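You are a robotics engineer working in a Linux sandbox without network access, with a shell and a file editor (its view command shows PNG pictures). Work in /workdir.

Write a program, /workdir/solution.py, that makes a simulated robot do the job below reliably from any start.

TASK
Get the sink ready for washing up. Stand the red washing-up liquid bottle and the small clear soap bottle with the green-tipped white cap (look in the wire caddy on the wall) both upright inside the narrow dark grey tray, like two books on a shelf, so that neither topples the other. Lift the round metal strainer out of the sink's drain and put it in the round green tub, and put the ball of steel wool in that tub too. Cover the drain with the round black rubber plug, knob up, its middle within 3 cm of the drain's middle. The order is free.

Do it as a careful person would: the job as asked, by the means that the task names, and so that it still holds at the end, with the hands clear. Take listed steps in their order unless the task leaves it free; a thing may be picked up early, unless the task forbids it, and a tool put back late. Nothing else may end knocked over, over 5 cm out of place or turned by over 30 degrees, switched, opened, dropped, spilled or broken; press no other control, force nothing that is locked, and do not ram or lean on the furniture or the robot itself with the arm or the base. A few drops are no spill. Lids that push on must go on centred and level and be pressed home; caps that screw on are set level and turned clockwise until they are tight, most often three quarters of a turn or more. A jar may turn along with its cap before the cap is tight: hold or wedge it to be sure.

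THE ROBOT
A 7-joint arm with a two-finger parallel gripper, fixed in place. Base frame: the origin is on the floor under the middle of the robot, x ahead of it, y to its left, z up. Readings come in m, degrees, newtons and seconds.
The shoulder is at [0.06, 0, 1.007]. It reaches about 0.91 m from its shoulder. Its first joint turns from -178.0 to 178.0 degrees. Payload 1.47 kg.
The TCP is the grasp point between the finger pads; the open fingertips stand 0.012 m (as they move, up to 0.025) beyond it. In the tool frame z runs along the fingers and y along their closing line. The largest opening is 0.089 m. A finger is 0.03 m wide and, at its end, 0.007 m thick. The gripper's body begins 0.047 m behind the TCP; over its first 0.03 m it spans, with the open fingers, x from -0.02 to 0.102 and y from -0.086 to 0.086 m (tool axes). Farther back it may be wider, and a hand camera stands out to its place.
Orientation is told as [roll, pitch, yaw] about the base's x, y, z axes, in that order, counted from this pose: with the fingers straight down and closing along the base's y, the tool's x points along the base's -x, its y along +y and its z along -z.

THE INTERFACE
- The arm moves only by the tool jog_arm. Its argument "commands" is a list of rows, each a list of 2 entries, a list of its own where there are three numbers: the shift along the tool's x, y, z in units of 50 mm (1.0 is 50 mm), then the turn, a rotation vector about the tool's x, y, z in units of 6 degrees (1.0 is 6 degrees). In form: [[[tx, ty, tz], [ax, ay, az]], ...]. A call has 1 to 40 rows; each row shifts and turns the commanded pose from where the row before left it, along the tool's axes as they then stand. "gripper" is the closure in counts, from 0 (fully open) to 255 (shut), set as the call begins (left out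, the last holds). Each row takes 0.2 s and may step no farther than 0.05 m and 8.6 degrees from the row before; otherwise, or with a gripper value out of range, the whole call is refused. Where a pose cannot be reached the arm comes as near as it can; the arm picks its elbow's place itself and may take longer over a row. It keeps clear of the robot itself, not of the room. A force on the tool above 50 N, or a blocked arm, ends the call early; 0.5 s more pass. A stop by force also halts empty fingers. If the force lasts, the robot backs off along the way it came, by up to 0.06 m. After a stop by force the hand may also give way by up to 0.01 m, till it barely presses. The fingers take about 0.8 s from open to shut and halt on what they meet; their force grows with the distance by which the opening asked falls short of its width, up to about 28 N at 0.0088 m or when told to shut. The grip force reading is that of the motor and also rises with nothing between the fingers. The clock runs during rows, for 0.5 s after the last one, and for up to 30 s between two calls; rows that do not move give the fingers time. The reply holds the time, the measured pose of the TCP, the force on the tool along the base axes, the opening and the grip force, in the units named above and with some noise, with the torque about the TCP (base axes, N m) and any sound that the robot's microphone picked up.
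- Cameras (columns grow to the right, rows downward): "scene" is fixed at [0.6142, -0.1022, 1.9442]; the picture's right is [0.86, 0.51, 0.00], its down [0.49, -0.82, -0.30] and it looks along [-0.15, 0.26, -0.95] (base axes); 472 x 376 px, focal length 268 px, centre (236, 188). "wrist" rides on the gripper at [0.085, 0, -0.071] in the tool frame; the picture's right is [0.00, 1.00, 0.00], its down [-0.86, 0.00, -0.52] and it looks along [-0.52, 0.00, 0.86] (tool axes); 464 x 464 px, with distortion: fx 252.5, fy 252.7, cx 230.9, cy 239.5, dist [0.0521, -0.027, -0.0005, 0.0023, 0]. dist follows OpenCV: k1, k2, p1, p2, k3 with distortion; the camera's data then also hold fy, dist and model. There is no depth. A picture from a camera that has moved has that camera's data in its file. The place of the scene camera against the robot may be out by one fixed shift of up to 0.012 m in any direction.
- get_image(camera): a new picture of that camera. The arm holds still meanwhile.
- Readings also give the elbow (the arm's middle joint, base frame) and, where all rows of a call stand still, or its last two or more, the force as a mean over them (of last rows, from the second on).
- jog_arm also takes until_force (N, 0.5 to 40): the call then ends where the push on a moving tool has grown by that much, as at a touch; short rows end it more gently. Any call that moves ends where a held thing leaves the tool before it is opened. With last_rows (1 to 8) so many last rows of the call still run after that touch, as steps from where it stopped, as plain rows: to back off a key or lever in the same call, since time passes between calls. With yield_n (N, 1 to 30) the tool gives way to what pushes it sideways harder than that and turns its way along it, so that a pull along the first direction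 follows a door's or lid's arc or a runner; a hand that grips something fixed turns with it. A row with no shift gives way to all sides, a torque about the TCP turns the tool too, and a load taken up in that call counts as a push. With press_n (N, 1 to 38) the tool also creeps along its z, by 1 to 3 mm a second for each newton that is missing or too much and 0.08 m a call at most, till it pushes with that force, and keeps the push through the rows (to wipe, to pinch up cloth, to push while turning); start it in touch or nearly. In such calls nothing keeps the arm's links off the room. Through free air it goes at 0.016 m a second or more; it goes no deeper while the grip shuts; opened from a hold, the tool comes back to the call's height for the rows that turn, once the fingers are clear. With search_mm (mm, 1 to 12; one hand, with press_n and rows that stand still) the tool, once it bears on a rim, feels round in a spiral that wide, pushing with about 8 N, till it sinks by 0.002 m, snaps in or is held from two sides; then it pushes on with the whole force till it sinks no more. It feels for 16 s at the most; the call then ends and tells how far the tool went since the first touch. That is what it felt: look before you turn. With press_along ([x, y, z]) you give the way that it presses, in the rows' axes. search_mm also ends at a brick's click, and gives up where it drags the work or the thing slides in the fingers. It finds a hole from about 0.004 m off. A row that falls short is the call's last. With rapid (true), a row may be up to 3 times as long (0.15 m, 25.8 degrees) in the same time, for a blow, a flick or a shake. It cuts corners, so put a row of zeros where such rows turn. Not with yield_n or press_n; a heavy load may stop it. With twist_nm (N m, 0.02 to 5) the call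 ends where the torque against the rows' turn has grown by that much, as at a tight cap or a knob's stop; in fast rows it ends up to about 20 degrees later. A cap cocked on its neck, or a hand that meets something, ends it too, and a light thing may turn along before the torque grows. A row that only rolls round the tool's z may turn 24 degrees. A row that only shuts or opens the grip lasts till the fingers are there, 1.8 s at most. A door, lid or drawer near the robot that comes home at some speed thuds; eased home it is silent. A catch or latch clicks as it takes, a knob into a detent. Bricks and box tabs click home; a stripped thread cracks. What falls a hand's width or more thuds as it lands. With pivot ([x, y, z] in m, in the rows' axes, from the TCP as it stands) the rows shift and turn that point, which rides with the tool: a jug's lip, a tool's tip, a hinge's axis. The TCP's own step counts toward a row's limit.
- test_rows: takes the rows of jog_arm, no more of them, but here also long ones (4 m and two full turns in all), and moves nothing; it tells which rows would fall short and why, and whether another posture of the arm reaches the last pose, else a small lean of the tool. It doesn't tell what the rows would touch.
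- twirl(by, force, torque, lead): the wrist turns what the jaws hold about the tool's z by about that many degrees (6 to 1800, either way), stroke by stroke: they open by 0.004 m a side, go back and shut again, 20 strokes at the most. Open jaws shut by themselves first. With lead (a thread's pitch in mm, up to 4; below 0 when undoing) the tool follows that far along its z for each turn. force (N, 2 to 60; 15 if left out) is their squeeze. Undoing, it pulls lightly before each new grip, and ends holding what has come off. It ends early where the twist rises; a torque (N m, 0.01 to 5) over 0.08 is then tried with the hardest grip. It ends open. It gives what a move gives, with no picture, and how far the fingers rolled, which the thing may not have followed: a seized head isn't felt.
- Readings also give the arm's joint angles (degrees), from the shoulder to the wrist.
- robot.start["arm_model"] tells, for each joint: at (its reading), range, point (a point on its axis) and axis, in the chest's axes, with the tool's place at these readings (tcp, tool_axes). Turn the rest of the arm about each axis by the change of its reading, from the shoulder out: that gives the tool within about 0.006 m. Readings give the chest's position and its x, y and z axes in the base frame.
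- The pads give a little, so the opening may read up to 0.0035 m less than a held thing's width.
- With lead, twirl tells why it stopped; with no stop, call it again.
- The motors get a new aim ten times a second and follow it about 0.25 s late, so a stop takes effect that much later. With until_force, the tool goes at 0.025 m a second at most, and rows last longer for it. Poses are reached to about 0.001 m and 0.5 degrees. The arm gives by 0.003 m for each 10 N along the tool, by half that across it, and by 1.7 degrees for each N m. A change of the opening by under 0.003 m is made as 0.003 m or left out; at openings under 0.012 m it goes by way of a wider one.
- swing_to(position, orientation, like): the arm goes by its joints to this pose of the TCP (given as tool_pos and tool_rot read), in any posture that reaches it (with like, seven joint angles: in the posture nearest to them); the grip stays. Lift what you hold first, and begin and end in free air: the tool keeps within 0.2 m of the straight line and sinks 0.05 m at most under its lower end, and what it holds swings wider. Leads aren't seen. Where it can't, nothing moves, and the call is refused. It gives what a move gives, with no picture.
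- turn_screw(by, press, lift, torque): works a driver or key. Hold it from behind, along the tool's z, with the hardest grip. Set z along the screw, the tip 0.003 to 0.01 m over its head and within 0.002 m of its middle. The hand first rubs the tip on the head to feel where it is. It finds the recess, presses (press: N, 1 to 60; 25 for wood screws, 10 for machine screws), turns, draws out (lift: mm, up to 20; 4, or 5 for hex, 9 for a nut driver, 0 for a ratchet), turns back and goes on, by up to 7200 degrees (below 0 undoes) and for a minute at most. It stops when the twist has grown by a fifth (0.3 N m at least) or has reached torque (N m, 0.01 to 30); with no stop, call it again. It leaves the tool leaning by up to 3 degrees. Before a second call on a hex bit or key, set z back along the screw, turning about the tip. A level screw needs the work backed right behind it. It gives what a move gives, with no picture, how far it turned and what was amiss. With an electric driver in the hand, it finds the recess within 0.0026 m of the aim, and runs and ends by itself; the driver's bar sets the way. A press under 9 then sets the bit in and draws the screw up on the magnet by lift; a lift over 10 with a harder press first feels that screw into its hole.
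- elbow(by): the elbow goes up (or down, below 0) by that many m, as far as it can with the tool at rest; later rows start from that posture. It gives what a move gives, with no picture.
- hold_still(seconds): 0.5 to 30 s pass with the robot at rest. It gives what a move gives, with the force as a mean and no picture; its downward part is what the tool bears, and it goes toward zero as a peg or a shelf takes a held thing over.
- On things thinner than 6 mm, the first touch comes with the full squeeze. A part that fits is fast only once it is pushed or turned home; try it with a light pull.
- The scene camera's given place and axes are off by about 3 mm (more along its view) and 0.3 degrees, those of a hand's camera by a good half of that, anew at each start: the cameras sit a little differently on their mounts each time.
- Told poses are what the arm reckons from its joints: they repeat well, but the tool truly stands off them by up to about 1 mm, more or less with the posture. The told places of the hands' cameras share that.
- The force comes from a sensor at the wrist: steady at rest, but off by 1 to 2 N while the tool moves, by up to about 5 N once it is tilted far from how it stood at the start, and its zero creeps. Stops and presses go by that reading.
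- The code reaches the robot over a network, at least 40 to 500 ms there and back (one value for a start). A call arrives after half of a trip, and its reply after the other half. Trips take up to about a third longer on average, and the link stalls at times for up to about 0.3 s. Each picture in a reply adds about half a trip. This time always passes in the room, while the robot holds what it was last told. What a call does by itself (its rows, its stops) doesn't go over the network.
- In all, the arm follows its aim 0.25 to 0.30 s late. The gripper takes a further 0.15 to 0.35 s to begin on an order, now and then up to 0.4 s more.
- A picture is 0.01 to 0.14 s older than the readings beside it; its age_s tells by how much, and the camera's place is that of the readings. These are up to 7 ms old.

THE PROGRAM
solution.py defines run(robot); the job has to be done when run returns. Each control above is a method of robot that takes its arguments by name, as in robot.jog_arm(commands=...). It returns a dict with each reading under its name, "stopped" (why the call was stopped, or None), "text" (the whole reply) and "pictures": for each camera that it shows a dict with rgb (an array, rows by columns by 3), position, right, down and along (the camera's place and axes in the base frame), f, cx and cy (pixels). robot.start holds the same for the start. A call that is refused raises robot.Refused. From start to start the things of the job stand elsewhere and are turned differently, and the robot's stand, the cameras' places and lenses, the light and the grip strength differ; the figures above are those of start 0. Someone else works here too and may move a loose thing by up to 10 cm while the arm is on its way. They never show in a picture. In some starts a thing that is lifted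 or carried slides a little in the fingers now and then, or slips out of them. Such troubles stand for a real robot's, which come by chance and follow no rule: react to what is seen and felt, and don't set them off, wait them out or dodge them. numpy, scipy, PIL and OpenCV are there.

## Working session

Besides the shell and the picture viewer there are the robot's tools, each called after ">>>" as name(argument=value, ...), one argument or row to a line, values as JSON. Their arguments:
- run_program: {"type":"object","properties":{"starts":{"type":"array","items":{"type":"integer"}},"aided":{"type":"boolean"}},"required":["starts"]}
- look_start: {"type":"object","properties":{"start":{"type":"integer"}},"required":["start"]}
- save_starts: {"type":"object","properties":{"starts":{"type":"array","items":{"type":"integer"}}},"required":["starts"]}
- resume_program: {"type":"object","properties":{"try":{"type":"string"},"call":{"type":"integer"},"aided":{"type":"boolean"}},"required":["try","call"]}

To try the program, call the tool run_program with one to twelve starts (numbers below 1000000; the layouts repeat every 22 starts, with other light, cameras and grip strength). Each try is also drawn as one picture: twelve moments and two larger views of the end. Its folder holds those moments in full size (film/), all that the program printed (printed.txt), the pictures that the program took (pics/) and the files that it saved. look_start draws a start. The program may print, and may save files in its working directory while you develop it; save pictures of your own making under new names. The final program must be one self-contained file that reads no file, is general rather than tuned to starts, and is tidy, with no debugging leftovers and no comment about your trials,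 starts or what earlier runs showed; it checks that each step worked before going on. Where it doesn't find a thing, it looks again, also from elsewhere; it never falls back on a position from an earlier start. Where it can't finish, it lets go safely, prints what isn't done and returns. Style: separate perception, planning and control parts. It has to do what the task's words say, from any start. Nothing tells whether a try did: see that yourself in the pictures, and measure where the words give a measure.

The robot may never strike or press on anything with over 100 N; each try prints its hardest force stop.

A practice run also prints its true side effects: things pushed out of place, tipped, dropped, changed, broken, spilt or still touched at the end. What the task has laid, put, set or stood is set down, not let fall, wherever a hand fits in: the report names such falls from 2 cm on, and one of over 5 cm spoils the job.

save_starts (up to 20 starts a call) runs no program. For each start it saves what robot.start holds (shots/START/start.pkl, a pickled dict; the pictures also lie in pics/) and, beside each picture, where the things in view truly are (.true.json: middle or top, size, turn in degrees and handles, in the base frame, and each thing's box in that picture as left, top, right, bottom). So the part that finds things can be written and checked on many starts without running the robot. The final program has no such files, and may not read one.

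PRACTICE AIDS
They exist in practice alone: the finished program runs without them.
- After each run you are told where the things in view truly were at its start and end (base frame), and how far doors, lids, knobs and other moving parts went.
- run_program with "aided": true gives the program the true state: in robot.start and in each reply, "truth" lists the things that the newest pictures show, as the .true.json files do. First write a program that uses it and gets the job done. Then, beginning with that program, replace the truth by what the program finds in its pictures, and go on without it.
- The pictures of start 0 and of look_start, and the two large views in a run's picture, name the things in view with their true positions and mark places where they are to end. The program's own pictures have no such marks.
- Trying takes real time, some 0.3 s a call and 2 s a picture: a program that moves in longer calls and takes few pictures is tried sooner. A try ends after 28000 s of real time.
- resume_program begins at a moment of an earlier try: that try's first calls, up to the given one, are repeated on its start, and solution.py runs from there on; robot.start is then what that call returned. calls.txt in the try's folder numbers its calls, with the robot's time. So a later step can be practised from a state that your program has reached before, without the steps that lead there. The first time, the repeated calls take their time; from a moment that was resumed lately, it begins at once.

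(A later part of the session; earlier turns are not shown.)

```bash
cd /workdir; cat src/c_planning.py
```

```text
# ======================================================================================
# Planning
# ======================================================================================

def hand_axes(azimuth, lean):
    """Tool axes with the fingers leaning from straight down to an azimuth, camera uppermost."""
    z = heading(azimuth) * np.sin(lean) - UP * np.cos(lean)
    x = heading(azimuth) * np.cos(lean) + UP * np.sin(lean)
    return np.stack([x, np.cross(z, x), z], axis=1)


def facing(axes):
    """The azimuth of tool axes whose closing line is level."""
    return float(np.arctan2(axes[0, 1], -axes[1, 1]))


def turn_between(a, b):
    return float(Rotation.from_matrix(a @ b.T).magnitude())


def between(a, b, share):
    turn = Rotation.from_matrix(b.axes @ a.axes.T).as_rotvec()
    return Pose(a.place + share * (b.place - a.place),
                Rotation.from_rotvec(share * turn).as_matrix() @ a.axes)


class Kinematics:
    """The arm's model; every method works on many postures at once."""

    def __init__(self, start):
        model = start["arm_model"]
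        chest = Pose(np.array(start["chest position"], float), np.array(start["chest axes"], float).T)
        self.rest, self.limits = np.radians(model["at"]), np.radians(model["range"])
        self.points = chest.outer(model["point"])
        self.axes = unit(np.array(model["axis"]) @ chest.axes.T)
        self.tool = Pose(chest.outer(model["tcp"]),
                         Rotation.from_matrix(chest.axes @ np.array(model["tool_axes"]).T).as_matrix())

    def azimuth(self, point):
        """The direction from the shoulder to a point."""
        return float(np.arctan2(point[1] - self.points[0, 1], point[0] - self.points[0, 0]))

    def chain(self, joints):
        """The joints' points and axes, and the tool's place and axes."""
        turn, shift = np.tile(np.eye(3), (len(joints), 1, 1)), np.zeros((len(joints), 3))
        points, axes = [], []
        for point, axis, angle in zip(self.points, self.axes, (joints - self.rest).T):
            points.append(turn @ point + shift)
            axes.append(turn @ axis)
            turn = turn @ Rotation.from_rotvec(angle[:, None] * axis).as_matrix()
            shift = points[-1] - turn @ point
        return np.stack(points, 1), np.stack(axes, 1), turn @ self.tool.place + shift, turn @ self.tool.axes

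    def pose(self, joints):
        _, _, places, axes = self.chain(joints[None])
        return Pose(places[0], axes[0])

    def solve(self, poses):
        """Elbow-up postures for tool poses, and which of them truly reach their pose."""
        places, goals = np.array([p.place for p in poses]), np.array([p.axes for p in poses])
        joints = np.tile(np.radians([0.0, 15, 0, 100, 0, 50, 0]), (len(poses), 1))
        joints[:, 0] = [self.azimuth(p.outer([0, 0, -0.24])) for p in poses]
        joints[:, 6] = 0.8 * wrap(joints[:, 0] - [facing(axes) for axes in goals])
        unwanted = np.array([0, 0, 0.35, 0, 0.12, 0, 0.03])
        for count in range(45):
            points, axes, place, turn = self.chain(joints)
            twist = Rotation.from_matrix(goals @ turn.transpose(0, 2, 1)).as_rotvec()
            miss = np.concatenate([places - place, 0.25 * twist], axis=1)
            jacobian = np.concatenate([np.cross(axes, place[:, None] - points), 0.25 * axes], axis=2)
            inverse = jacobian @ np.linalg.inv(jacobian.transpose(0, 2, 1) @ jacobian + 1e-4 * np.eye(6))
            relax = -unwanted * joints * (2.0 if count < 36 else 0.0)
            rest = miss - np.einsum("nij,ni->nj", jacobian, relax)
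            step = relax + np.einsum("nij,nj->ni", inverse, rest)
            step *= np.minimum(1, 0.3 / (np.abs(step).max(axis=1, keepdims=True) + 1e-9))
            joints = np.clip(joints + step, self.limits[:, 0] + 8 * DEG, self.limits[:, 1] - 8 * DEG)
            joints[:, 3] = np.maximum(joints[:, 3], 36 * DEG)
        return joints, np.linalg.norm(miss, axis=1) < 5e-4

    def spheres(self, joints, extra):
        """Balls that fill the arm, and further ones (x, y, z, radius) that ride with the tool."""
        points, axes, place, turn = self.chain(joints)
        elbow, wrist, flange = points[:, 3], points[:, 5], points[:, 6]
        forearm = wrist - 0.14 * axes[:, 4]
        balls = [(elbow + d * axes[:, 3], 0.06) for d in (-0.06, 0.02)]
        balls += [(elbow + share * (forearm - elbow), 0.055) for share in (0.35, 0.7, 1.0)]
        balls += [(wrist - d * axes[:, 4] - 0.06 * axes[:, 5], 0.04) for d in (0.05, 0.1)]
        balls += [(wrist + d * axes[:, 5], 0.049) for d in (-0.065, -0.035, 0.0, 0.03)]
        balls += [(flange + d * axes[:, 6], 0.045) for d in (-0.115, -0.075, -0.035, 0.005, 0.04)]
        centres = np.concatenate([np.stack([centre for centre, _ in balls], axis=1),
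                                  np.einsum("nij,kj->nki", turn, extra[:, :3]) + place[:, None]], axis=1)
        return centres, np.concatenate([[radius for _, radius in balls], extra[:, 3]])


def hand_balls(opening, fingers=True, load=None):
    """Balls (x, y, z, radius) in the tool's frame that fill the hand, its camera and its load."""
    balls = [(0.085, 0, -0.075, 0.028), (0.06, 0, -0.1, 0.03)]
    for side in (-1, 1):
        balls += [(0, side * 0.018, -0.07, 0.026), (0, side * (opening / 4 + 0.046), -0.058, 0.019)]
        if fingers:
            balls += [(0, side * (opening / 2 + 0.01), -0.025, 0.018)]
            balls += [(x, side * (opening / 2 + 0.003), fingertip(opening) - 0.008, 0.009)
                      for x in (-0.008, 0.008)]
    if load:
        shape = SHAPES[load.name]
        radius = min(shape.height / 2, shape.half[1], 0.012)
        for z in np.linspace(radius, max(shape.height - radius, radius), 1 + int(shape.height / 0.035)):
            for way in np.arange(8) * np.pi / 4:
                spot = heading(way) * [*(shape.half - radius), 0] + z * UP
                balls.append((*load.pose.outer(spot), radius + 0.002))
    return np.array(balls)


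class Obstacles:
    """The fixed kitchen and the loose things, as boxes, rods and upright tubes."""

    def __init__(self, room, things):
        self.room, self.things = room, things
        x0, x1, y0, y1 = BASIN
        front, wall = WORKTOP[0], 0.255
        blocks = np.array([
            (front, x0, -2, 2, 0, COUNTER_Z + 0.003), (x1 - 0.015, wall, -2, 2, 0, COUNTER_Z + 0.003),
            (front, wall, -2, y0 + 0.015, 0, COUNTER_Z), (front, wall, y1 - 0.015, 2, 0, COUNTER_Z),
            (front, wall, -2, 2, 0, DRAIN_Z - 0.005),           # the basin's floor
            (wall, 1, -2, 2, 0, 1.07), (0.29, 1, -2, 2, 0, 3),  # wall and window
            (0.25, 1, 0.16, 2, 0, 3), (0.25, 1, -2, -0.28, 0, 3),   # curtains
            (0.163, wall, 0.008, 0.26, 0.9, CADDY_RAIL_Z),      # caddy
            (0.165, 0.2, -0.33, -0.215, 1.03, 1.31),            # towel
            (0.058, 0.2, -0.595, -0.345, 0.8, 0.87),            # utensil holder: pan
            (0.095, 0.2, -0.595, -0.345, 0.8, 1.05),            # utensil holder: rack
            (0.19, wall, -0.69, -0.31, 0.8, 1.08),              # cutting board
            (-0.33, 0.0, -0.93, -0.865, 0.8, 0.885),            # bottle brush
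            (-0.12, wall, -1.5, -0.97, 0.8, 0.96),              # dish rack
            (0.12, 0.22, 0.1, 0.27, 0.8, 0.86),                 # soap dish
            (-0.15, wall, 0.45, 1.2, 0.8, 1.1),                 # pots and paper roll
        ], float)
        self.boxes = [(Pose(block.reshape(3, 2).mean(axis=1)), np.diff(block.reshape(3, 2)).ravel() / 2)
                      for block in blocks]
        self.rods = [
            ((0.17, -2, 1.3), (0.17, 2, 1.3), 0.012),                   # rail
            ((0.155, 0.145, 1.135), (0.165, 0.135, 1.32), 0.024),       # hanging brush
            ((0.163, -0.128, 0.97), (0.163, -0.128, 1.06), 0.033),      # mixer
            ((0.163, -0.128, 1.075), (0.095, -0.187, 1.088), 0.018),    # its lever
            ((0.21, -0.21, 1.01), (0.21, -0.05, 1.01), 0.03),           # its pipes
            ((0.163, -0.128, 0.965), (0.03, -0.245, 0.985), 0.018),     # spout
            ((0.02, -0.252, 0.975), (0.02, -0.252, 0.915), 0.022),      # its outlet
            ((0.135, 0.26, 0.83), (0.135, 0.26, 0.91), 0.035),          # filter tap
            ((0.138, 0.257, 0.93), (0.08, 0.195, 0.99), 0.02),          # its neck
            ((0.08, 0.195, 0.99), (0.05, 0.168, 0.96), 0.02),           # its outlet
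            ((0.08, -0.67, 0.94), (0.14, -0.67, 0.94), 0.02),           # colander's handle
        ]
        self.tubes = [((*COLANDER, z), -1, radius, 0.95 - z)
                      for z, radius in ((0.82, 0.1), (0.86, 0.118), (0.915, 0.135))]
        for name, pose in things.items():
            shape, pose = SHAPES[name], room.inverse() @ pose
            if shape.is_round:
                self.tubes.append((pose.place, 0.07 if name == "tub" else -1, shape.half[0], shape.height))
            else:
                height = shape.sections[-2, 0] if name in CAPS else shape.height
                self.boxes.append((pose @ Pose(UP * height / 2), np.array([*shape.half, height / 2])))
            if name == "plug":
                self.tubes.append((pose.place, -1, 0.02, 0.031))        # its knob
            if name in CAPS:
                self.rods.append((pose.outer(UP * height), pose.outer(UP * (CAPS[name].height - 0.012)), 0.02))

    def without(self, *names):
        return Obstacles(self.room, {k: pose for k, pose in self.things.items() if k not in names})

    def distance(self, points, counter=True):
        """From each point to the nearest obstacle; below 0 inside one."""
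        points = self.room.inner(points)
        least = np.full(points.shape[:-1], np.inf)
        excesses = [np.abs(pose.inner(points)) - half for pose, half in self.boxes[0 if counter else 5:]]
        for foot, inner, outer, height in self.tubes:
            offset = points - foot
            radius = np.linalg.norm(offset[..., :2], axis=-1)
            excesses.append(np.stack([np.maximum(inner - radius, radius - outer),
                                      np.abs(offset[..., 2] - height / 2) - height / 2], axis=-1))
        for excess in excesses:
            least = np.minimum(least, np.linalg.norm(np.maximum(excess, 0), axis=-1)
                               + np.minimum(excess.max(axis=-1), 0))
        for a, b, radius in self.rods:
            along, offset = np.subtract(b, a), points - a
            share = np.clip(offset @ along / (along @ along), 0, 1)
            least = np.minimum(least, np.linalg.norm(offset - share[..., None] * along, axis=-1) - radius)
        return least


@dataclass(frozen=True)
class Grip:
    """How a thing is taken from above."""
    low: float          # the fingers' lowest corner, above the thing's foot
    bite: float         # the middle of the held part, above that corner
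    width: float        # of the held part
    held: tuple         # the least and most opening that tells it is held
    opening: float      # on the way in
    release: float      # opening when letting go
    lift: float         # straight up, to get it clear
    leans: tuple        # degrees, the most liked first
    along: float = 0.0  # on a lying bottle, from its foot to the held part


GRIPS = {
    "soap": Grip(0.090, 0.011, 0.032, (0.018, 0.042), 0.064, 0.052, 0.074, (37, 42, 48)),
    "red": Grip(0.188, 0.008, 0.031, (0.024, 0.038), 0.070, 0.056, 0.095, (25, 20, 30, 15, 36, 8)),
    "wool": Grip(0.003, 0.012, 0.050, (0.012, 0.056), 0.076, 0.058, 0.060, (20, 25, 15, 30, 8, 35, 41, 48, 55)),
    "strainer": Grip(0.005, 0.016, 0.008, (0.003, 0.013), 0.032, 0.024, 0.065, (15, 20, 10, 25, 30, 35)),
    "plug": Grip(0.014, 0.011, 0.017, (0.008, 0.026), 0.058, 0.040, 0.040, (8, 0, 15, 22)),
}
LYING_GRIPS = {
    "soap": Grip(0.005, 0.016, 0.032, (0.018, 0.042), 0.060, 0.052, 0.04,
                 (-25, -15, 0, 15, 25, 35, 45), along=0.104),
    "red": Grip(0.008, 0.017, 0.078, (0.066, 0.083), 0.089, 0.089, 0.04, (-20, -10, 0, 10, 20), along=0.125),
}
BELLY_GRIP = Grip(0.003, 0.014, 0.070, (0.036, 0.076), 0.089, 0.089, 0.05,       # soap, cap down in the drain
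                  (0, -10, 10, -20, 20, -30, 30), along=0.04)
HOVER = 0.075
SKIM = 0.03         # height at which a bottle is drawn back from the counter's edge
DRAW_RISE = 0.035   # the fingertips come down on the wool from this height
DRAW_COST = 2.0
LEG_COST = 0.5


@dataclass(frozen=True)
class Load:
    """A thing in the hand, its pose in the tool's frame, and the grip on it."""
    name: str
    pose: Pose
    grip: Grip


def grip_for(name, pose):
    if not pose.lies:
        return GRIPS[name]
    is_sunk = name == "soap" and pose.outer(LYING_GRIPS[name].along * UP)[2] < BASIN_Z + 0.012
    return BELLY_GRIP if is_sunk else LYING_GRIPS[name]


def corner_at(point, axes, opening):
    """The tool pose that has the fingers' lowest corner at a point."""
    return Pose(point - axes @ [-0.015, 0, fingertip(opening)], axes)


def grasp_pose(grip, thing, azimuth, lean):
    """The tool pose that has a thing's held part in the middle of the pads."""
    if lean < 0:
        return grasp_pose(grip, thing, azimuth + np.pi, -lean) @ Pose.level(0, 0, 0, np.pi)
    if thing.lies:
        azimuth += wrap(thing.bearing - azimuth, np.pi)
        thing = Pose(thing.outer(grip.along * UP) - (grip.low + grip.bite) * UP)
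    axes, slope = hand_axes(azimuth, lean), max(np.tan(lean), 1e-6)
    near, far = -grip.bite * slope, min(grip.bite / slope, 0.03 / np.cos(lean) - grip.bite * slope)
    return corner_at(thing.place + grip.low * UP - heading(azimuth) * (near + far) / 2, axes, grip.width)


def approach_pose(grip, grasp):
    """Where the hand waits and looks before it goes in; the soap is come at from the front."""
    return grasp.shifted(-0.06 * grasp.axes[:, 2] + 0.02 * UP if grip is GRIPS["soap"] else HOVER * UP)


@dataclass(frozen=True)
class Goal:
    """Where a thing is to be set down."""
    pose: Pose
    rise: float             # the way in begins so far above it
    cost: float = 0.0
    beyond: float = 0.0     # the wool goes so much farther, as the hand faces


class Planner:
    """Chooses grasps, places to look from, and ways between poses."""

    def __init__(self, start, mount):
        self.arm = Kinematics(start)
        self.mount = mount      # the wrist camera's pose in the tool's frame

    def clearance(self, joints, obstacles, balls):
        centres, radii = self.arm.spheres(joints, balls)
        return (obstacles.distance(centres) - radii).min(axis=1)

    def strain(self, poses, obstacles, balls):
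        """A cost for each tool pose: high near obstacles or the arm's limits, inf where it can't be."""
        joints, reached = self.arm.solve(poses)
        gap = self.clearance(joints, obstacles, balls)
        cost = (3 * np.maximum(1 - gap / 0.035, 0) ** 2
                + np.maximum(60 * DEG - joints[:, 3], 0) ** 2 / (20 * DEG) ** 2
< truncated lines 286-314 >
...     return self.placings(name, helds[:1], goals, obstacles, liked) * len(helds)
        options = [(index, goal, tool) for index, held in enumerate(helds) for goal in goals
                   for tool in self.setting_poses(name, held, goal)]
        costs = self.stroke_strain([(tool, tool.shifted(goal.rise * UP)) for _, goal, tool in options],
                                   obstacles.without(name), GRIPS[name].release)
        best = [(np.inf, None, None)] * len(helds)
        for cost, (index, goal, tool) in zip(costs, options):
            cost += goal.cost + (0 if liked is None else turn_between(liked, tool.axes))
            if cost < best[index][0]:
                best[index] = (cost, goal, tool)
        return best

    def transfer(self, name, goals, obstacles):
        """The cost and the (azimuth, lean) of the best grasp from which a goal can be reached."""
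        thing = obstacles.things[name]
        grip, around = grip_for(name, thing), obstacles.without(name)
        azimuths = self.arm.azimuth(thing.place) + np.arange(-120, 121, 10) * DEG
        if thing.lies:
            azimuths, around = thing.bearing + np.array([0, np.pi]), obstacles
        ways = [(azimuth, lean * DEG) for lean in grip.leans for azimuth in azimuths]
        grasps = [grasp_pose(grip, thing, *way) for way in ways]
        costs = np.maximum(*(self.stroke_strain(
            [(grasp, end(grasp)) for grasp in grasps], around, opening) for end, opening in (
                (lambda grasp: approach_pose(grip, grasp), grip.opening),
                (lambda grasp: grasp.shifted(grip.lift * UP), grip.width))))
        if name == "wool":      # it may lie so close to something that a finger doesn't fit between
            balls = hand_balls(grip.opening)
            gaps = around.distance([grasp.outer(balls[:, :3]) for grasp in grasps], counter=False) - balls[:, 3]
            costs[gaps.min(axis=1) < 0.002] = np.inf
        ranks = np.arange(len(grip.leans))
        costs += np.repeat(0.06 * ranks, len(azimuths))
        chosen = np.flatnonzero(np.isfinite(costs))
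        if SHAPES[name].is_round:
            chosen = np.argmin(costs.reshape(len(ranks), -1), axis=1) + len(azimuths) * ranks
        if len(chosen) == 0:
            return np.inf, None
        placings = self.placings(name, [grasps[k].inverse() @ thing for k in chosen], goals, obstacles)
        totals = costs[chosen] + [placing[0] for placing in placings]
        best = int(np.argmin(totals))
        return totals[best], ways[chosen[best]] if np.isfinite(totals[best]) else None

    def touch_strain(self, tools, shifts, obstacles):
        """For each tool pose, the worst cost of shifting it so with the fingers shut."""
        poses = [tool.shifted(shift) for tool in tools for shift in shifts]
        return self.strain(poses, obstacles, hand_balls(0.0)).reshape(len(tools), -1).max(axis=1)

    def touchings(self, obstacles):
        """The best tool poses that have the shut fingertips on top of the wool, and their costs."""
        top = obstacles.things["wool"].outer(0.03 * UP)
        tools = [corner_at(top - short * heading(azimuth), hand_axes(azimuth, lean), 0.0)
                 for azimuth in self.arm.azimuth(top) + np.arange(-120, 121, 10) * DEG
                 for lean in np.arange(8, 72, 7) * DEG for short in (0.0, 0.006)]
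        costs = self.touch_strain(tools, (0 * UP, DRAW_RISE * UP), obstacles.without("wool"))
        best = np.argsort(costs)[:24]
        return [tools[k] for k in best], costs[best]

    def drawing(self, goals, obstacles):
        """A tool pose and a shift that draw the wool to where it is much better to grasp, or None.

        If no such place is near, a roomier one will do.
        """
        wool, around, room = obstacles.things["wool"], obstacles.without("wool"), obstacles.room
        least, best = min(self.transfer("wool", goals, obstacles)[0], 99) - DRAW_COST, None
        if least < 3.5 or not np.isclose(wool.place[2], COUNTER_Z):
            return None
        tools, costs = self.touchings(obstacles)
        for shift in (far * heading(way * DEG) for far in (0.04, 0.075, 0.11) for way in range(0, 360, 24)):
            steps = np.linspace(0, shift, 5)
            gaps = around.distance(wool.place + steps + 0.015 * UP, counter=False)
            if gaps[1:].min() < min(gaps[0], 0.033) or not within(room.inner(wool.place + shift), WORKTOP, -0.05):
                continue
            strains = np.maximum(costs, self.touch_strain(tools, (*steps[1:], shift + DRAW_RISE * UP), around))
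            if np.isfinite(strains.min()):
                there = Obstacles(room, {**around.things, "wool": wool.shifted(shift)})
                cost = min(self.transfer("wool", goals, there)[0], 60 - 100 * gaps[-1]) + 0.3 * strains.min()
                if cost < least:
                    least, best = cost, (tools[np.argmin(strains)], shift)
        return best

    def sequence(self, names, room, things):
        """The best order for moving some things, and the end of the tray for the soap (1 or -1)."""
        def cost(order, side):
            placed, total = dict(things), 0.3 * order.index("wool") if "wool" in order else 0.0
            for rank, name in enumerate(order):
                if {name, HOLDERS[name]} - {None} <= set(placed):
                    goals, obstacles = goals_for(name, placed, room, side), Obstacles(room, placed)
                    effort = self.transfer(name, goals, obstacles)[0]
                    if name == "wool" and not np.isfinite(effort):
                        effort = 3 * DRAW_COST + self.touchings(obstacles)[1][0]
                    total += min(effort, 30 - 2 * rank)
                    placed[name] = goals[0].pose
            return total

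        last = [name for name in ("strainer", "plug") if name in names]
        orders = [order for order in permutations(name for name in names if name not in last)
                  if [name for name in order if name in CAPS] != ["red", "soap"]]
        options = list(product(orders, (1, -1) if set(CAPS) <= set(names) else (1,)))
        order, side = min(options, key=lambda option: cost(*option)) if len(options) > 1 else options[0]
        return [*order, *last], side

    def vantage(self, target, distance, obstacles, balls, slant=0.0, turn=0.0):
        """A tool pose that shows a point from about `slant` off straight above, or None.

        `turn` is the liked azimuth, counted from the arm's own direction.
        """
        sight = Rotation.from_rotvec([0, 10 * DEG, 0]).apply(self.mount.axes[:, 2])
        poses, costs = [], []
        for swing, far, lean in product(np.arange(-45, 46, 15) * DEG, (1.0, 0.85, 1.2, 1.45),
                                        np.arange(10, 81, 7) * DEG):
            axes = hand_axes(self.arm.azimuth(target) + turn + swing, lean)
            way = axes @ sight
            poses.append(Pose(target - far * distance * way - axes @ self.mount.place, axes))
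            costs.append(((np.arccos(-way[2]) - slant) / (22 * DEG)) ** 2 + (swing / (40 * DEG)) ** 2
                         + (np.log(far) / 0.3) ** 2)
        costs = costs + self.strain(poses, obstacles, balls)
        return poses[np.argmin(costs)] if np.isfinite(costs.min()) else None

    def standoff(self, above, rim, obstacles, balls):
        """A pose short of `above` from which the camera sees past the load to a holder's rim."""
        back = -heading(facing(above.axes))
        poses, costs = [], []
        for far, rise in product((0.03, 0.05, 0.07, 0.09, 0.12), (0.02, 0.05, 0.09)):
            poses.append(above.shifted(far * back + rise * UP))
            x, y, depth = (poses[-1] @ self.mount).inner(rim).T
            cut_off = np.maximum(np.abs(x), np.abs(y)) > 0.85 * depth
            behind_hand = y > np.maximum(0.1 * depth, 0.7 * np.abs(x))
            costs.append(((far - 0.07) / 0.035) ** 2 + 8 * rise + 8 * np.mean(cut_off | behind_hand))
        costs = costs + self.strain(poses, obstacles, balls)
        return poses[np.argmin(costs)] if np.isfinite(costs.min()) else above

    def inland(self, tool, rise, obstacles, balls):
        """Where a load can be drawn, low over the counter and back from its edge, to be raised by `rise`."""
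        room = obstacles.room
        ends = [tool.shifted(far * heading(room.yaw + turn * DEG))
                for far in (0.04, 0.07, 0.1, 0.13, 0.16) for turn in (-40, -20, 0, 20, 40)]
        joints, reached = self.arm.solve([pose for end in ends for pose in (
            *(between(tool, end, share) for share in np.linspace(0.125, 1, 8)), end.shifted(rise * UP))])
        free = (reached & (self.clearance(joints, obstacles, balls) > 0.02)).reshape(len(ends), -1).all(axis=1)
        return min([tool, *compress(ends, free)], key=lambda end: (
            apart(end.place, tool.place) + 4 * max(WORKTOP[0] + 0.19 - room.inner(end.place)[0], 0)))

    def route(self, joints, tool, goal, obstacles, balls, load=None):
        """Postures to swing through, one after the other, to a tool pose; None if there is no way."""
        aside = np.cross(UP, unit(goal.place - tool.place + 1e-6))
        top = max(tool.place[2], goal.place[2])
        stops = [end.shifted(rise * UP - back * heading(self.arm.azimuth(end.place)))
                 for end in (tool, goal) for rise, back in product((0, 0.04, 0.09, 0.16, 0.24), (0, 0.08))
                 if rise or back]
        for share, shift, z in product((0.25, 0.5, 0.75), (-0.12, 0, 0.12), (0.98, 1.08, 1.18, top)):
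            middle = between(tool, goal, share)
            stops.append(Pose(at_height(middle.place + shift * aside, z), middle.axes))
        postures, reached = self.arm.solve([goal] + stops)
        if not reached[0]:
            return None
        reached[1:] &= self.clearance(postures[1:], obstacles, balls) > 0.02
        nodes = np.vstack([joints, postures[reached]])
        least_gap = min(0.008, self.clearance(nodes[:2], obstacles, balls).min() - 0.006)

        def leg_costs(legs, count=None):
            a, b = nodes[np.transpose(legs)]
            count = count or 6 + int(np.abs(b - a).max() / (2.5 * DEG))
            return self.leg_costs(a, b, count, obstacles, balls, load, least_gap)

        if leg_costs([(0, 1)])[0] < joint_travel(nodes[0], nodes[1]) + 2 * LEG_COST:
            return nodes[1:2]
        legs = np.transpose(np.triu_indices(len(nodes), 1))
        costs, checked = np.full((len(nodes),) * 2, np.inf), set()
        costs[tuple(legs.T)] = leg_costs(legs, 3)
        while path := shortest_path(costs):
            fresh = [leg for leg in map(tuple, np.sort([path[:-1], path[1:]], axis=0).T) if leg not in checked]
            if not fresh:
                return nodes[path[1:]]
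            checked.update(fresh)
            costs[tuple(np.transpose(fresh))] = leg_costs(fresh)
        return None

    def leg_costs(self, a, b, count, obstacles, balls, load, least_gap):
        """What swings between postures cost in travel, near misses, and tilting or baring a load."""
        joints = np.linspace(a, b, count)
        once, again = np.unique(joints.reshape(-1, 7).round(6), axis=0, return_inverse=True)
        again = again.reshape(count, -1)
        gap = self.clearance(once, obstacles, balls)[again]
        places, axes = (values[again] for values in self.arm.chain(once)[2:])
        risk = 60 * np.maximum(1 - gap / 0.04, 0) ** 2
        if load:
            ups = axes[..., 2, :]
            wobble = np.linalg.norm(ups - np.linspace(ups[0], ups[-1], count), axis=-1)
            overhang = WORKTOP[0] + 0.06 - obstacles.room.inner(places)[..., 0]
            risk += 2 * (wobble / (5 * DEG)) ** 2 + 150 * np.maximum(overhang, 0)
            risk += 15 * np.maximum(places[..., 2] - COUNTER_Z - 0.1, 0)
        steps = np.linalg.norm(np.diff(places, axis=0), axis=-1) + 0.002
        costs = LEG_COST + joint_travel(a, b) + np.sum(steps * (risk[1:] + risk[:-1]) / 2, axis=0)
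        sinks = places[..., 2].min(axis=0) < places[[0, -1], :, 2].min(axis=0) - 0.04
        return np.where(sinks | (gap.min(axis=0) < least_gap), np.inf, costs)


def joint_travel(a, b):
    return np.linalg.norm((a - b) * [2, 2, 1, 1.5, 0.5, 0.7, 0.4], axis=-1)


def shortest_path(costs):
    """The cheapest chain of nodes from node 0 to node 1, or None."""
    totals, before = dijkstra(np.where(np.isfinite(costs), costs, 0), directed=False, indices=0,
                              return_predecessors=True)
    if not np.isfinite(totals[1]):
        return None
    path = [1]
    while path[0] != 0:
        path.insert(0, int(before[path[0]]))
    return path


def goals_for(name, things, room, side):
    """Where a thing may be set down. `side` (1 or -1) tells the soap's end of the tray."""
    if name == "plug":
        return [Goal(Pose(at_height(room.place, DRAIN_Z)), 0.05)]
    if name in CAPS:
        tray, other = things["tray"], things.get("red" if name == "soap" else "soap")
        way = room.axes[:, 1] * (side if name == "soap" else -side)
        if other and stands_in("tray", tray, other.place):
            way = tray.place - other.place
        along = np.copysign(0.05 if name == "soap" else 0.044, way @ tray.axes[:, 0])
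        place = at_height(tray.outer([along, 0, 0]), TRAY_FLOOR_Z)
        return [Goal(Pose(place, about_z(tray.yaw)), 0.094)]
    tub = at_height(things["tub"].place, TUB_FLOOR_Z)
    if name == "wool":
        return [Goal(Pose(tub + high * UP), 0.078 - high, cost + 100 * high, beyond)
                for beyond, cost in ((0.031, 0), (0.015, 1.5), (0.0, 2.5)) for high in (0, 0.009)]
    wool = things.get("wool")
    away = at_height(tub - wool.place, 0) if wool and stands_in("tub", things["tub"], wool.place) else 0 * UP
    return [Goal(Pose(tub + share * away * min(0.5, 0.014 / (np.linalg.norm(away) + 1e-9))), 0.076, 1 - share)
            for share in (1, 0)]


def parking_goals(name, obstacles):
    """Free places on the worktop, well back from its edge, to stand a thing for a while."""
    x0, x1, y0, y1 = WORKTOP
    yaw = obstacles.things.get("tray", obstacles.room).yaw
    spots = obstacles.room.outer([(x, y, COUNTER_Z) for x in np.arange(x0 + 0.08, x1, 0.03)
                                  for y in np.arange(y0 + 0.08, y1 - 0.08, 0.03)])
    margins = obstacles.without(name).distance(spots + 0.01 * UP, counter=False) - SHAPES[name].half[0]
    turns = (0,) if SHAPES[name].is_round else (0, 45, -45, 90)
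    return [Goal(Pose(spots[k], about_z(yaw + turn * DEG)), 0.04, abs(turn) / 90 + max(1 - margins[k] / 0.05, 0))
            for k in np.argsort(-margins)[:12] if margins[k] > 0.012 for turn in turns]


def laying_goals(name, room):
    """Places in the basin where a bottle that lies awkwardly can be laid, to be taken up better."""
    return [Goal(laid(name, room.outer([-0.125, along * (MARKS[name] - CAPS[name].height / 2), BASIN_Z]),
                      room.yaw + along * np.pi / 2), 0.04) for along in (1, -1)]
```

```bash
cd /workdir; sed -n 280,318p src/c_planning.py; cat src/d_control.py
```

```text
    def strain(self, poses, obstacles, balls):
        """A cost for each tool pose: high near obstacles or the arm's limits, inf where it can't be."""
        joints, reached = self.arm.solve(poses)
        gap = self.clearance(joints, obstacles, balls)
        cost = (3 * np.maximum(1 - gap / 0.035, 0) ** 2
                + np.maximum(60 * DEG - joints[:, 3], 0) ** 2 / (20 * DEG) ** 2
                + np.maximum(joints[:, 3] - 150 * DEG, 0) ** 2 / (15 * DEG) ** 2
                + joints ** 2 @ [0, 0, 0.3, 0, 0.15, 0, 0.05])
        return np.where(reached & (gap > 0.002), cost, np.inf)

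    def stroke_strain(self, pairs, obstacles, opening):
        """The cost of short straight strokes, each given by its two ends."""
        cost = self.strain([pose for pair in pairs for pose in pair], obstacles,
                           hand_balls(opening, fingers=False))
        return cost.reshape(-1, 2).max(axis=1)

    def setting_poses(self, name, held, goal):
        """Tool poses that bring a held thing to a goal; the wool may be set down at any lean."""
        azimuths = self.arm.azimuth(goal.pose.place) + np.arange(-60, 61, 15) * DEG
        if name == "wool":
            middle = held.outer(GRIPS[name].low * UP + GRIPS[name].bite * UP)
            tools = [grasp_pose(GRIPS[name], goal.pose, azimuth, lean * DEG)
                     for azimuth in azimuths for lean in (10, 17, 24, 30, 36, 42)]
            return [tool.shifted(at_height(goal.pose.place - tool.outer(middle), 0)
                                 + goal.beyond * heading(facing(tool.axes))) for tool in tools]
        turns = (0.0,) if goal.pose.lies else (0.0, np.pi)
        if SHAPES[name].is_round:
            turns = azimuths - facing(goal.pose.axes @ held.axes.T)
        return [Pose(goal.pose.place, about_z(turn) @ goal.pose.axes) @ held.inverse() for turn in turns]

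    def placings(self, name, helds, goals, obstacles, liked=None):
        """For each pose of a thing in the tool's frame: the cost, goal and tool pose of its best
        setting down. Tool axes near `liked` are preferred."""
        if name == "wool" and len(helds) > 1:
            return self.placings(name, helds[:1], goals, obstacles, liked) * len(helds)
        options = [(index, goal, tool) for index, held in enumerate(helds) for goal in goals
                   for tool in self.setting_poses(name, held, goal)]
        costs = self.stroke_strain([(tool, tool.shifted(goal.rise * UP)) for _, goal, tool in options],
                                   obstacles.without(name), GRIPS[name].release)
# ======================================================================================
# Control
# ======================================================================================

class Setback(Exception):
    """A step didn't work; the job takes stock and tries again."""


class Arm:
    """The robot's calls in terms of poses, with its newest readings."""

    FINGERS_DOWN = np.diag([-1.0, 1.0, -1.0])
    STILL = [[0.0, 0.0, 0.0], [0.0, 0.0, 0.0]]
    MOST_ROWS = 40
    TOUCH = 3.0     # N

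    def __init__(self, robot):
        self.robot, self.load, self.dropped = robot, None, None
        self._read(robot.start)
        wrist = View(robot.start["pictures"]["wrist"])
        self.mount = self.tool.inverse() @ Pose(wrist.eye, wrist.axes)

    def _read(self, reply):
        turn = Rotation.from_euler("xyz", reply["tool_rot"], degrees=True).as_matrix()
        self.tool = Pose(np.array(reply["tool_pos"], float), turn @ self.FINGERS_DOWN)
        self.joints = np.radians(reply["joint angles"])
        self.opening = float(np.clip(reply["grip_width"], 0, FULL_OPENING))
        self.force = np.array(reply["wrist_force"], float)
        self.stopped = reply.get("stopped")

    def _moved(self, reply):
        """Takes in a move's readings; a load that has left the fingers is a setback."""
        self._read(reply)
        if self.load and (not self.holds(self.load.grip) or "left" in (self.stopped or "")):
            self.load, self.dropped = None, self.load
            raise Setback(f"the {self.dropped.name} slipped")

    def holds(self, grip):
        least, most = grip.held
        return least <= self.opening <= most

    def look_round(self):
        return View(self.robot.get_image(camera="scene")["pictures"]["scene"])

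    def look(self):
        view = View(self.robot.get_image(camera="wrist")["pictures"]["wrist"])
        view.hide_hand(self.tool, self.opening)
        return view

    def swing(self, pose, joints):
        """Goes by the joints to a pose; False if the robot refuses."""
        angles = Rotation.from_matrix(pose.axes @ self.FINGERS_DOWN).as_euler("xyz", degrees=True)
        try:
            reply = self.robot.swing_to(position=pose.place.tolist(), orientation=angles.tolist(),
                                        like=np.degrees(joints).tolist())
        except self.robot.Refused:
            return False
        self._moved(reply)
        if self.stopped:
            raise Setback("the arm was stopped on its way")
        return True

    def slide(self, goal, step=0.02, touch=None):
        """Goes straight to a pose in rows of `step`; False if something stops it on the way."""
        start = self.tool
        count = int(np.ceil(max(np.linalg.norm(goal.place - start.place) / step,
                                turn_between(goal.axes, start.axes) / (4 * DEG), 1)))
        poses = [between(start, goal, k / count) for k in range(count + 1)]
        rows = [[(a.inner(b.place) / 0.05).tolist(),
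                 (Rotation.from_matrix(a.axes.T @ b.axes).as_rotvec() / (6 * DEG)).tolist()]
                for a, b in zip(poses, poses[1:])]
        guard = {} if touch is None else {"until_force": touch}
        for first in range(0, count, self.MOST_ROWS):
            try:
                self._moved(self.robot.jog_arm(commands=rows[first:first + self.MOST_ROWS], **guard))
            except self.robot.Refused as refusal:
                raise Setback("the arm refuses the move") from refusal
            if self.stopped:
                return False
        return True

    def feel(self, goal, slow=0.012):
        """Goes straight to a pose, slowly over the last stretch; False at a touch on the way."""
        gap = np.linalg.norm(goal.place - self.tool.place)
        if gap > slow + 0.003 and not self.slide(between(self.tool, goal, 1 - slow / gap), 0.004, self.TOUCH):
            return False
        return self.slide(goal, 0.0015, self.TOUCH)

    def set_opening(self, opening):
        closure = int(round(255 * (1 - opening / FULL_OPENING)))
        self._read(self.robot.jog_arm(commands=[self.STILL] * 6, gripper=closure))


class Pilot:
    """Takes the arm from pose to pose, clear of all that is known to stand about."""

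    def __init__(self, arm, planner, scene):
        self.arm, self.planner, self.scene = arm, planner, scene

    def obstacles(self):
        return Obstacles(self.scene.room, self.scene.things)

    def balls(self):
        return hand_balls(self.arm.opening, load=self.arm.load)

    def go(self, pose):
        postures = self.planner.route(self.arm.joints, self.arm.tool, pose, self.obstacles(),
                                      self.balls(), self.arm.load)
        if postures is None:
            raise Setback("there is no free way")
        for joints in postures:
            self._swing(joints)

    def _swing(self, joints, splits=2):
        if not self.arm.swing(self.planner.arm.pose(joints), joints):
            if splits == 0:
                raise Setback("the arm refuses the way")
            self._swing((self.arm.joints + joints) / 2, splits - 1)
            self._swing(joints, splits - 1)

    def look_at(self, point, distance, slant=0.0, turn=0.0):
        pose = self.planner.vantage(point, distance, self.obstacles(), self.balls(), slant, turn)
        if pose is None:
            raise Setback("there is no place to look from")
        self.go(pose)
        return self.arm.look()
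```

```bash
cd /workdir; cat src/e_job.py
```

```text
# ======================================================================================
# The job
# ======================================================================================

class Scout:
    """Takes the camera to the things and keeps the scene up to date."""

    SIDES = ((10 * DEG, 0.0), (30 * DEG, 35 * DEG), (30 * DEG, -35 * DEG))      # slant and turn

    def __init__(self, pilot):
        self.pilot, self.arm, self.scene = pilot, pilot.arm, pilot.scene

    def find_kitchen(self):
        """Finds the sink in the scene camera's picture, and then its drain from close by."""
        scene = self.scene
        for _ in range(3):
            view = self.arm.look_round()
            sink = find_room(view)
            if sink.support > 0.5:
                break
            self.arm.slide(self.arm.tool.shifted(0.06 * UP - 0.03 * unit(at_height(self.arm.tool.place, 0))))
        else:
            raise Setback("the sink isn't to be seen")
        scene.room = sink.pose
        for name in ("red", "tray", "tub", "plug"):
            scene.spot(view, name, WORKTOP, COUNTER_Z)
        guess = at_height(scene.room.place, DRAIN_Z)
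        for slant, turn in self.SIDES:
            with suppress(Setback):
                view = self.pilot.look_at(guess, 0.3, slant - 10 * DEG, turn)
                drain, clarity = find_rings(view, guess, (0.052, 0.074), 0.04)
                if clarity > 0.3:
                    scene.room = Pose(at_height(drain, 0), scene.room.axes)
                    scene.spot(view, "strainer", scene.around(drain, 0.01), STRAINER_SEAT_Z)
                    return
        raise Setback("the drain isn't to be seen")

    def survey(self):
        """One look over the worktop brings up to date what still stands about there."""
        scene = self.scene
        self.arm.set_opening(FULL_OPENING)
        view = self.pilot.look_at(scene.room.outer([-0.15, -0.57, COUNTER_Z]), 0.42, 10 * DEG)
        for name in ("red", "tray", "tub", "plug", "wool"):
            if name not in scene.things:
                scene.spot(view, name, WORKTOP, COUNTER_Z)
            elif np.isclose(footing(name, scene.things[name])[2], COUNTER_Z) and not scene.refresh(view, name):
                if view.share_seen(scene.things[name].outer(bulk(name))) > 0.9:
                    scene.lost.add(name)

    def search(self, name):
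        """Looks for a thing in every place where it may be, and from several sides."""
        self.scene.lost.add(name)
        if not self.arm.load:
            self.arm.set_opening(FULL_OPENING)
        for (slant, turn), (rectangle, z) in product(self.SIDES, self.scene.haunts(name)):
            x0, x1, y0, y1 = rectangle
            middle = self.scene.room.outer([(x0 + x1) / 2, (y0 + y1) / 2, z + SHAPES[name].height / 2])
            with suppress(Setback):
                view = self.pilot.look_at(middle, 0.2 + 0.35 * (x1 - x0), slant, turn)
                if self.scene.spot(view, name, rectangle, z):
                    if name != "soap" or self.scene.is_done(name) or self.measure_soap(view):
                        return
        raise Setback(f"the {name} isn't to be seen")

    def measure_soap(self, first):
        """Tells from further views how the clear bottle is turned; False if it isn't there after all."""
        things, views = self.scene.things, []
        for slant, turn in ((40, -15), (15, 0), (40, 25)):
            with suppress(Setback):
                views.append(self.pilot.look_at(things["soap"].outer(0.08 * UP), 0.2, slant * DEG, turn * DEG))
                if not things["soap"].lies:
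                    self.scene.refresh(views[-1], "soap")
        if not things["soap"].lies:
            place = things["soap"].place
            things["soap"] = Pose(place, about_z(soap_yaw(views or [first], place)))
        elif (sighting := slanting_soap([first, *views], things["soap"])).merit > 0.55:
            things["soap"] = sighting.pose
        else:
            self.scene.lost.add("soap")
        return "soap" not in self.scene.lost

    def inspect(self):
        """Looks again at all that counts as done; what doesn't show in its place counts as lost."""
        scene = self.scene
        self.arm.set_opening(FULL_OPENING)
        for holder in (None, "tub", "tray"):
            unseen = {name for name in HOLDERS if HOLDERS[name] == holder and scene.is_done(name)}
            for slant, turn in self.SIDES:
                if unseen:
                    with suppress(Setback):
                        middle = np.mean([scene.things[name].place + SHAPES[name].height / 2 * UP
                                          for name in unseen], axis=0)
                        view = self.pilot.look_at(middle, 0.32, slant, turn)
                        if holder:
                            scene.refresh(view, holder)
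                        unseen = {name for name in unseen if not scene.confirm(view, name)}
            scene.lost |= unseen


class Handler:
    """Picks things up and sets them down."""

    def __init__(self, pilot, scout):
        self.pilot, self.scout = pilot, scout
        self.arm, self.planner, self.scene = pilot.arm, pilot.planner, pilot.scene
        self.side = 1       # the soap's end of the tray

    def goals(self, name):
        return goals_for(name, self.scene.things, self.scene.room, self.side)

    def resting_places(self, name):
        """Sets of goals to put a thing aside, the better first: upright, or else lying in the basin."""
        places = [parking_goals(name, self.pilot.obstacles())]
        return places + [laying_goals(name, self.scene.room)] if name in CAPS else places

    def choose_grasp(self, name):
        """The way to grasp a thing that gets it to its goal, or at least to a better place."""
        obstacles, places = self.pilot.obstacles(), self.resting_places(name)
        for goals in places if self.scene.things[name].lies else (self.goals(name), places[0]):
            if way := self.planner.transfer(name, goals, obstacles)[1]:
                return way
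        self.scene.lost.add(name)
        raise Setback(f"the {name} can't be reached")

    def is_at(self, name, pose):
        """Whether a new picture shows a thing close to a pose."""
        if not self.scene.confirm(self.arm.look(), name):
            self.scene.lost.add(name)
        return (name not in self.scene.lost
                and apart(footing(name, pose), footing(name, self.scene.things[name])) < 0.008)

    def draw_out(self, tool, shift):
        """Draws the wool over the counter, out of a tight spot, under the shut fingertips."""
        arm, things = self.arm, self.scene.things
        arm.set_opening(0.0)
        self.pilot.go(tool.shifted(DRAW_RISE * UP))
        touched = not arm.feel(tool.shifted(-0.008 * UP), 0.022)
        start = arm.tool
        if touched and start.place[2] < tool.place[2] + 0.014:
            arm.slide(start.shifted(-0.003 * UP), 0.0015)
            arm.slide(arm.tool.shifted(shift), 0.004, 8.0)
            things["wool"] = things["wool"].shifted(at_height(arm.tool.place - start.place, 0))
        arm.slide(Pose(at_height(arm.tool.place, tool.place[2] + DRAW_RISE), tool.axes), 0.01)
        self.scout.search("wool")

    def close_in(self, name):
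        """Brings the open hand in on a thing, looking as it goes; gives the grip and the grasp.

        A thing that shows badly from close by is trusted once a search finds it in the same place again.
        """
        arm, things, trusted = self.arm, self.scene.things, False
        for _ in range(5):
            if name == "wool" and (drawing := self.planner.drawing(self.goals(name), self.pilot.obstacles())):
                self.draw_out(*drawing)
                continue
            pose, grip, way = things[name], grip_for(name, things[name]), self.choose_grasp(name)
            arm.set_opening(grip.opening)
            self.pilot.go(approach_pose(grip, grasp_pose(grip, pose, *way)))
            if trusted or self.is_at(name, pose):
                grasp = grasp_pose(grip, things[name], *way)
                arm.slide(approach_pose(grip, grasp))
                arm.slide(between(arm.tool, grasp, 0.5), 0.005, arm.TOUCH)
                if trusted or self.is_at(name, things[name]):
                    return grip, grasp_pose(grip, things[name], *way)
                arm.slide(approach_pose(grip, grasp))
            if name in self.scene.lost or name == "soap":
                self.scout.search(name)
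                trusted = apart(footing(name, pose), footing(name, things[name])) < 0.005
        raise Setback(f"the {name} doesn't stay put")

    def pick(self, name):
        arm = self.arm
        grip, grasp = self.close_in(name)
        arm.feel(grasp)
        slack = 0.012 if self.scene.things[name].lies else 0.005
        if np.linalg.norm(arm.tool.place - grasp.place) < slack:
            arm.set_opening(0.0)
        if np.linalg.norm(arm.tool.place - grasp.place) > slack + 0.001 or not arm.holds(grip):
            arm.set_opening(grip.opening)
            arm.slide(approach_pose(grip, grasp))
            raise Setback(f"the fingers missed the {name}")
        thing = self.scene.things.pop(name)
        self.scene.lost.add(name)
        held = arm.tool.inverse() @ thing
        arm.load = Load(name, Pose(held.place * [1, 0, 1], held.axes), grip)
        self.lift(thing)

    def lift(self, thing):
        """Gets the load clear of where it stood. A bottle isn't raised high at the counter's edge."""
        arm, load, grasp = self.arm, self.arm.load, self.arm.tool
        skims = load.name in CAPS and not thing.lies and np.isclose(thing.place[2], COUNTER_Z)
        if not arm.slide(grasp.shifted((SKIM if skims else load.grip.lift) * UP), 0.006, 8.0):
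            arm.feel(grasp)
            self.release()
            raise Setback(f"the {load.name} is caught")
        if skims:
            rise = load.grip.lift - SKIM
            arm.slide(self.planner.inland(arm.tool, rise, self.pilot.obstacles(), self.pilot.balls()), 0.015)
            arm.slide(arm.tool.shifted(rise * UP), 0.015)
        elif within(self.scene.room.inner(thing.place), CADDY):
            arm.slide(arm.tool.shifted(-0.11 * self.scene.room.axes[:, 0]), 0.015)

    def placing(self, goals, liked=None):
        load = self.arm.load
        _, goal, tool = self.planner.placings(load.name, [load.pose], goals, self.pilot.obstacles(), liked)[0]
        if goal is None:
            raise Setback(f"the {load.name} can't be set down")
        return goal, tool

    def look_past_load(self, doubted):
        """A view with the load hidden; it first shows whether the red bottle has turned in the fingers."""
        arm, view = self.arm, self.arm.look()
        if arm.load.name == "red":
            hang = red_hang(view, arm.tool @ arm.load.pose, doubted)
            arm.load = replace(arm.load, pose=arm.tool.inverse() @ hang)
        view.hide((arm.tool @ arm.load.pose).outer(bulk(arm.load.name)), margin=8)
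        return view

    def line_up(self, name, doubted):
        """Brings the load over its goal, by what the camera shows of both; gives goal and tool pose."""
        arm, pilot, scene, holder = self.arm, self.pilot, self.scene, HOLDERS[name]
        goal, tool = self.placing(self.goals(name))
        if holder is None:
            pilot.go(tool.shifted(goal.rise * UP))
            return goal, tool
        rim = SHAPES[holder].rings[-1]
        for _ in range(4):
            pilot.go(self.planner.standoff(tool.shifted(goal.rise * UP), scene.things[holder].outer(rim),
                                           pilot.obstacles(), pilot.balls()))
            if not scene.refresh(self.look_past_load(doubted), holder):
                scene.lost.add(holder)
                raise Setback(f"the {holder} isn't where it was")
            goal, tool = self.placing(self.goals(name), tool.axes)
            pilot.go(tool.shifted(goal.rise * UP))
            view, aimed_at = self.look_past_load(doubted), scene.things[holder]
            if scene.confirm(view, holder) or view.share_seen(aimed_at.outer(rim * [0.6, 0.6, 1])) < 0.5:
                if holder == "tray" or apart(aimed_at.place, scene.things[holder].place) > 0.003:
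                    goal, tool = self.placing(self.goals(name), tool.axes)
                if (np.linalg.norm(tool.place + goal.rise * UP - arm.tool.place) < 0.025
                        and turn_between(tool.axes, arm.tool.axes) < 20 * DEG):
                    return goal, tool
        raise Setback(f"the {holder} doesn't stay put")

    def lower(self, goal, tool):
        """Lowers the load till something bears it; gives how far above its goal that is."""
        arm = self.arm
        arm.slide(tool.shifted(goal.rise * UP), 0.01)
        into_tray = arm.load.name in CAPS and goal.rise > 0.08
        if not into_tray or arm.feel(tool.shifted(0.066 * UP), 0.022):
            arm.feel(tool.shifted(-0.004 * UP), 0.016)
        return arm.tool.place[2] - tool.place[2]

    def release(self):
        """Lets go of a load that is borne or has slipped, draws back, and looks how it stands."""
        arm, load = self.arm, self.arm.load or self.arm.dropped
        self.scene.expect(load.name, arm.tool @ load.pose)
        arm.load = arm.dropped = None
        arm.set_opening(load.grip.release)
        if within(self.scene.room.inner(arm.tool.place), CADDY):
            arm.slide(approach_pose(load.grip, arm.tool), 0.01)
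        else:
            arm.slide(arm.tool.shifted(HOVER * UP), 0.01)
        self.scene.confirm(arm.look(), load.name)

    def place(self, name):
        """Sets the load down at its goal.

        A high touch is taken for the holder's rim. If it comes again in the tub after a new look,
        the load rests on what already lies there.
        """
        for count, aside in enumerate((0.0, 0.0, 0.0, 0.004, -0.004)):
            goal, tool = self.line_up(name, doubted=count > 0)
            tool = tool.shifted(aside * goal.pose.axes[:, 1])
            if self.lower(goal, tool) < (0.052 if count and HOLDERS[name] == "tub" else 0.035):
                return self.release()
            self.arm.slide(tool.shifted(goal.rise * UP), 0.01)
        raise Setback(f"the {name} doesn't go in")

    def free_hand(self):
        """Sets what is held down on a free spot, or else on what is under it."""
        arm = self.arm
        for goals in 2 * self.resting_places(arm.load.name) if arm.load else ():
            with suppress(Setback):
                if arm.load:
                    goal, tool = self.placing(goals)
                    self.pilot.go(tool.shifted(goal.rise * UP))
                    self.lower(goal, tool)
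                    self.release()
        with suppress(Setback):
            if arm.load:
                arm.feel(arm.tool.shifted((BASIN_Z - arm.tool.place[2]) * UP))
        if arm.load or arm.dropped:
            self.release()


class Job:
    """Moves the things one by one, and takes stock after each."""

    STEPS = {"wool": "put the steel wool in the tub", "soap": "stand the soap bottle in the tray",
             "red": "stand the red bottle in the tray", "strainer": "put the strainer in the tub",
             "plug": "cover the drain with the plug"}
    MOST_TRIES = 6

    def __init__(self, robot):
        self.arm, self.scene = Arm(robot), Scene()
        self.planner = Planner(robot.start, self.arm.mount)
        pilot = Pilot(self.arm, self.planner, self.scene)
        self.scout = Scout(pilot)
        self.handler = Handler(pilot, self.scout)
        self.tries, self.troubles = Counter(), {}

    def undone(self):
        return [name for name in self.STEPS if not self.scene.is_done(name)]

    def due(self):
        """What is still worth a try; the plug waits while the strainer is in its way."""
        names = [name for name in self.undone() if self.tries[name] < self.MOST_TRIES]
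        strainer = self.scene.things.get("strainer")
        if "strainer" not in names and strainer and apart(strainer.place, self.scene.room.place) < 0.1:
            return [name for name in names if name != "plug"]
        return names

    def attempt(self, name):
        """One try at a step; a bottle that lies is only stood up, for the next try to take it."""
        self.tries[name] += 1
        try:
            for needed in (HOLDERS[name], name):
                if needed in self.scene.lost or (needed == "soap" and self.tries[name] > 1):
                    self.scout.search(needed)
            if not self.scene.is_done(name):
                self.handler.pick(name)
                if self.arm.load.grip is GRIPS[name]:
                    self.handler.place(name)
        except Setback as trouble:
            self.troubles[name] = str(trouble)
        self.handler.free_hand()

    def work(self):
        self.scout.find_kitchen()
        with suppress(Setback):
            self.scout.search("soap")
        while self.due():
            with suppress(Setback):
                self.scout.survey()
            order, self.handler.side = self.planner.sequence(self.due(), self.scene.room, self.scene.things)
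            self.attempt(order[0])
            if not self.due():
                self.scout.inspect()

    def run(self):
        try:
            self.work()
        except Setback as trouble:
            print(f"Stopped: {trouble}.")
        for name in self.undone():
            print(f"Not done: {self.STEPS[name]} ({self.troubles.get(name, 'not seen in its place')}).")


def run(robot):
    Job(robot).run()
```

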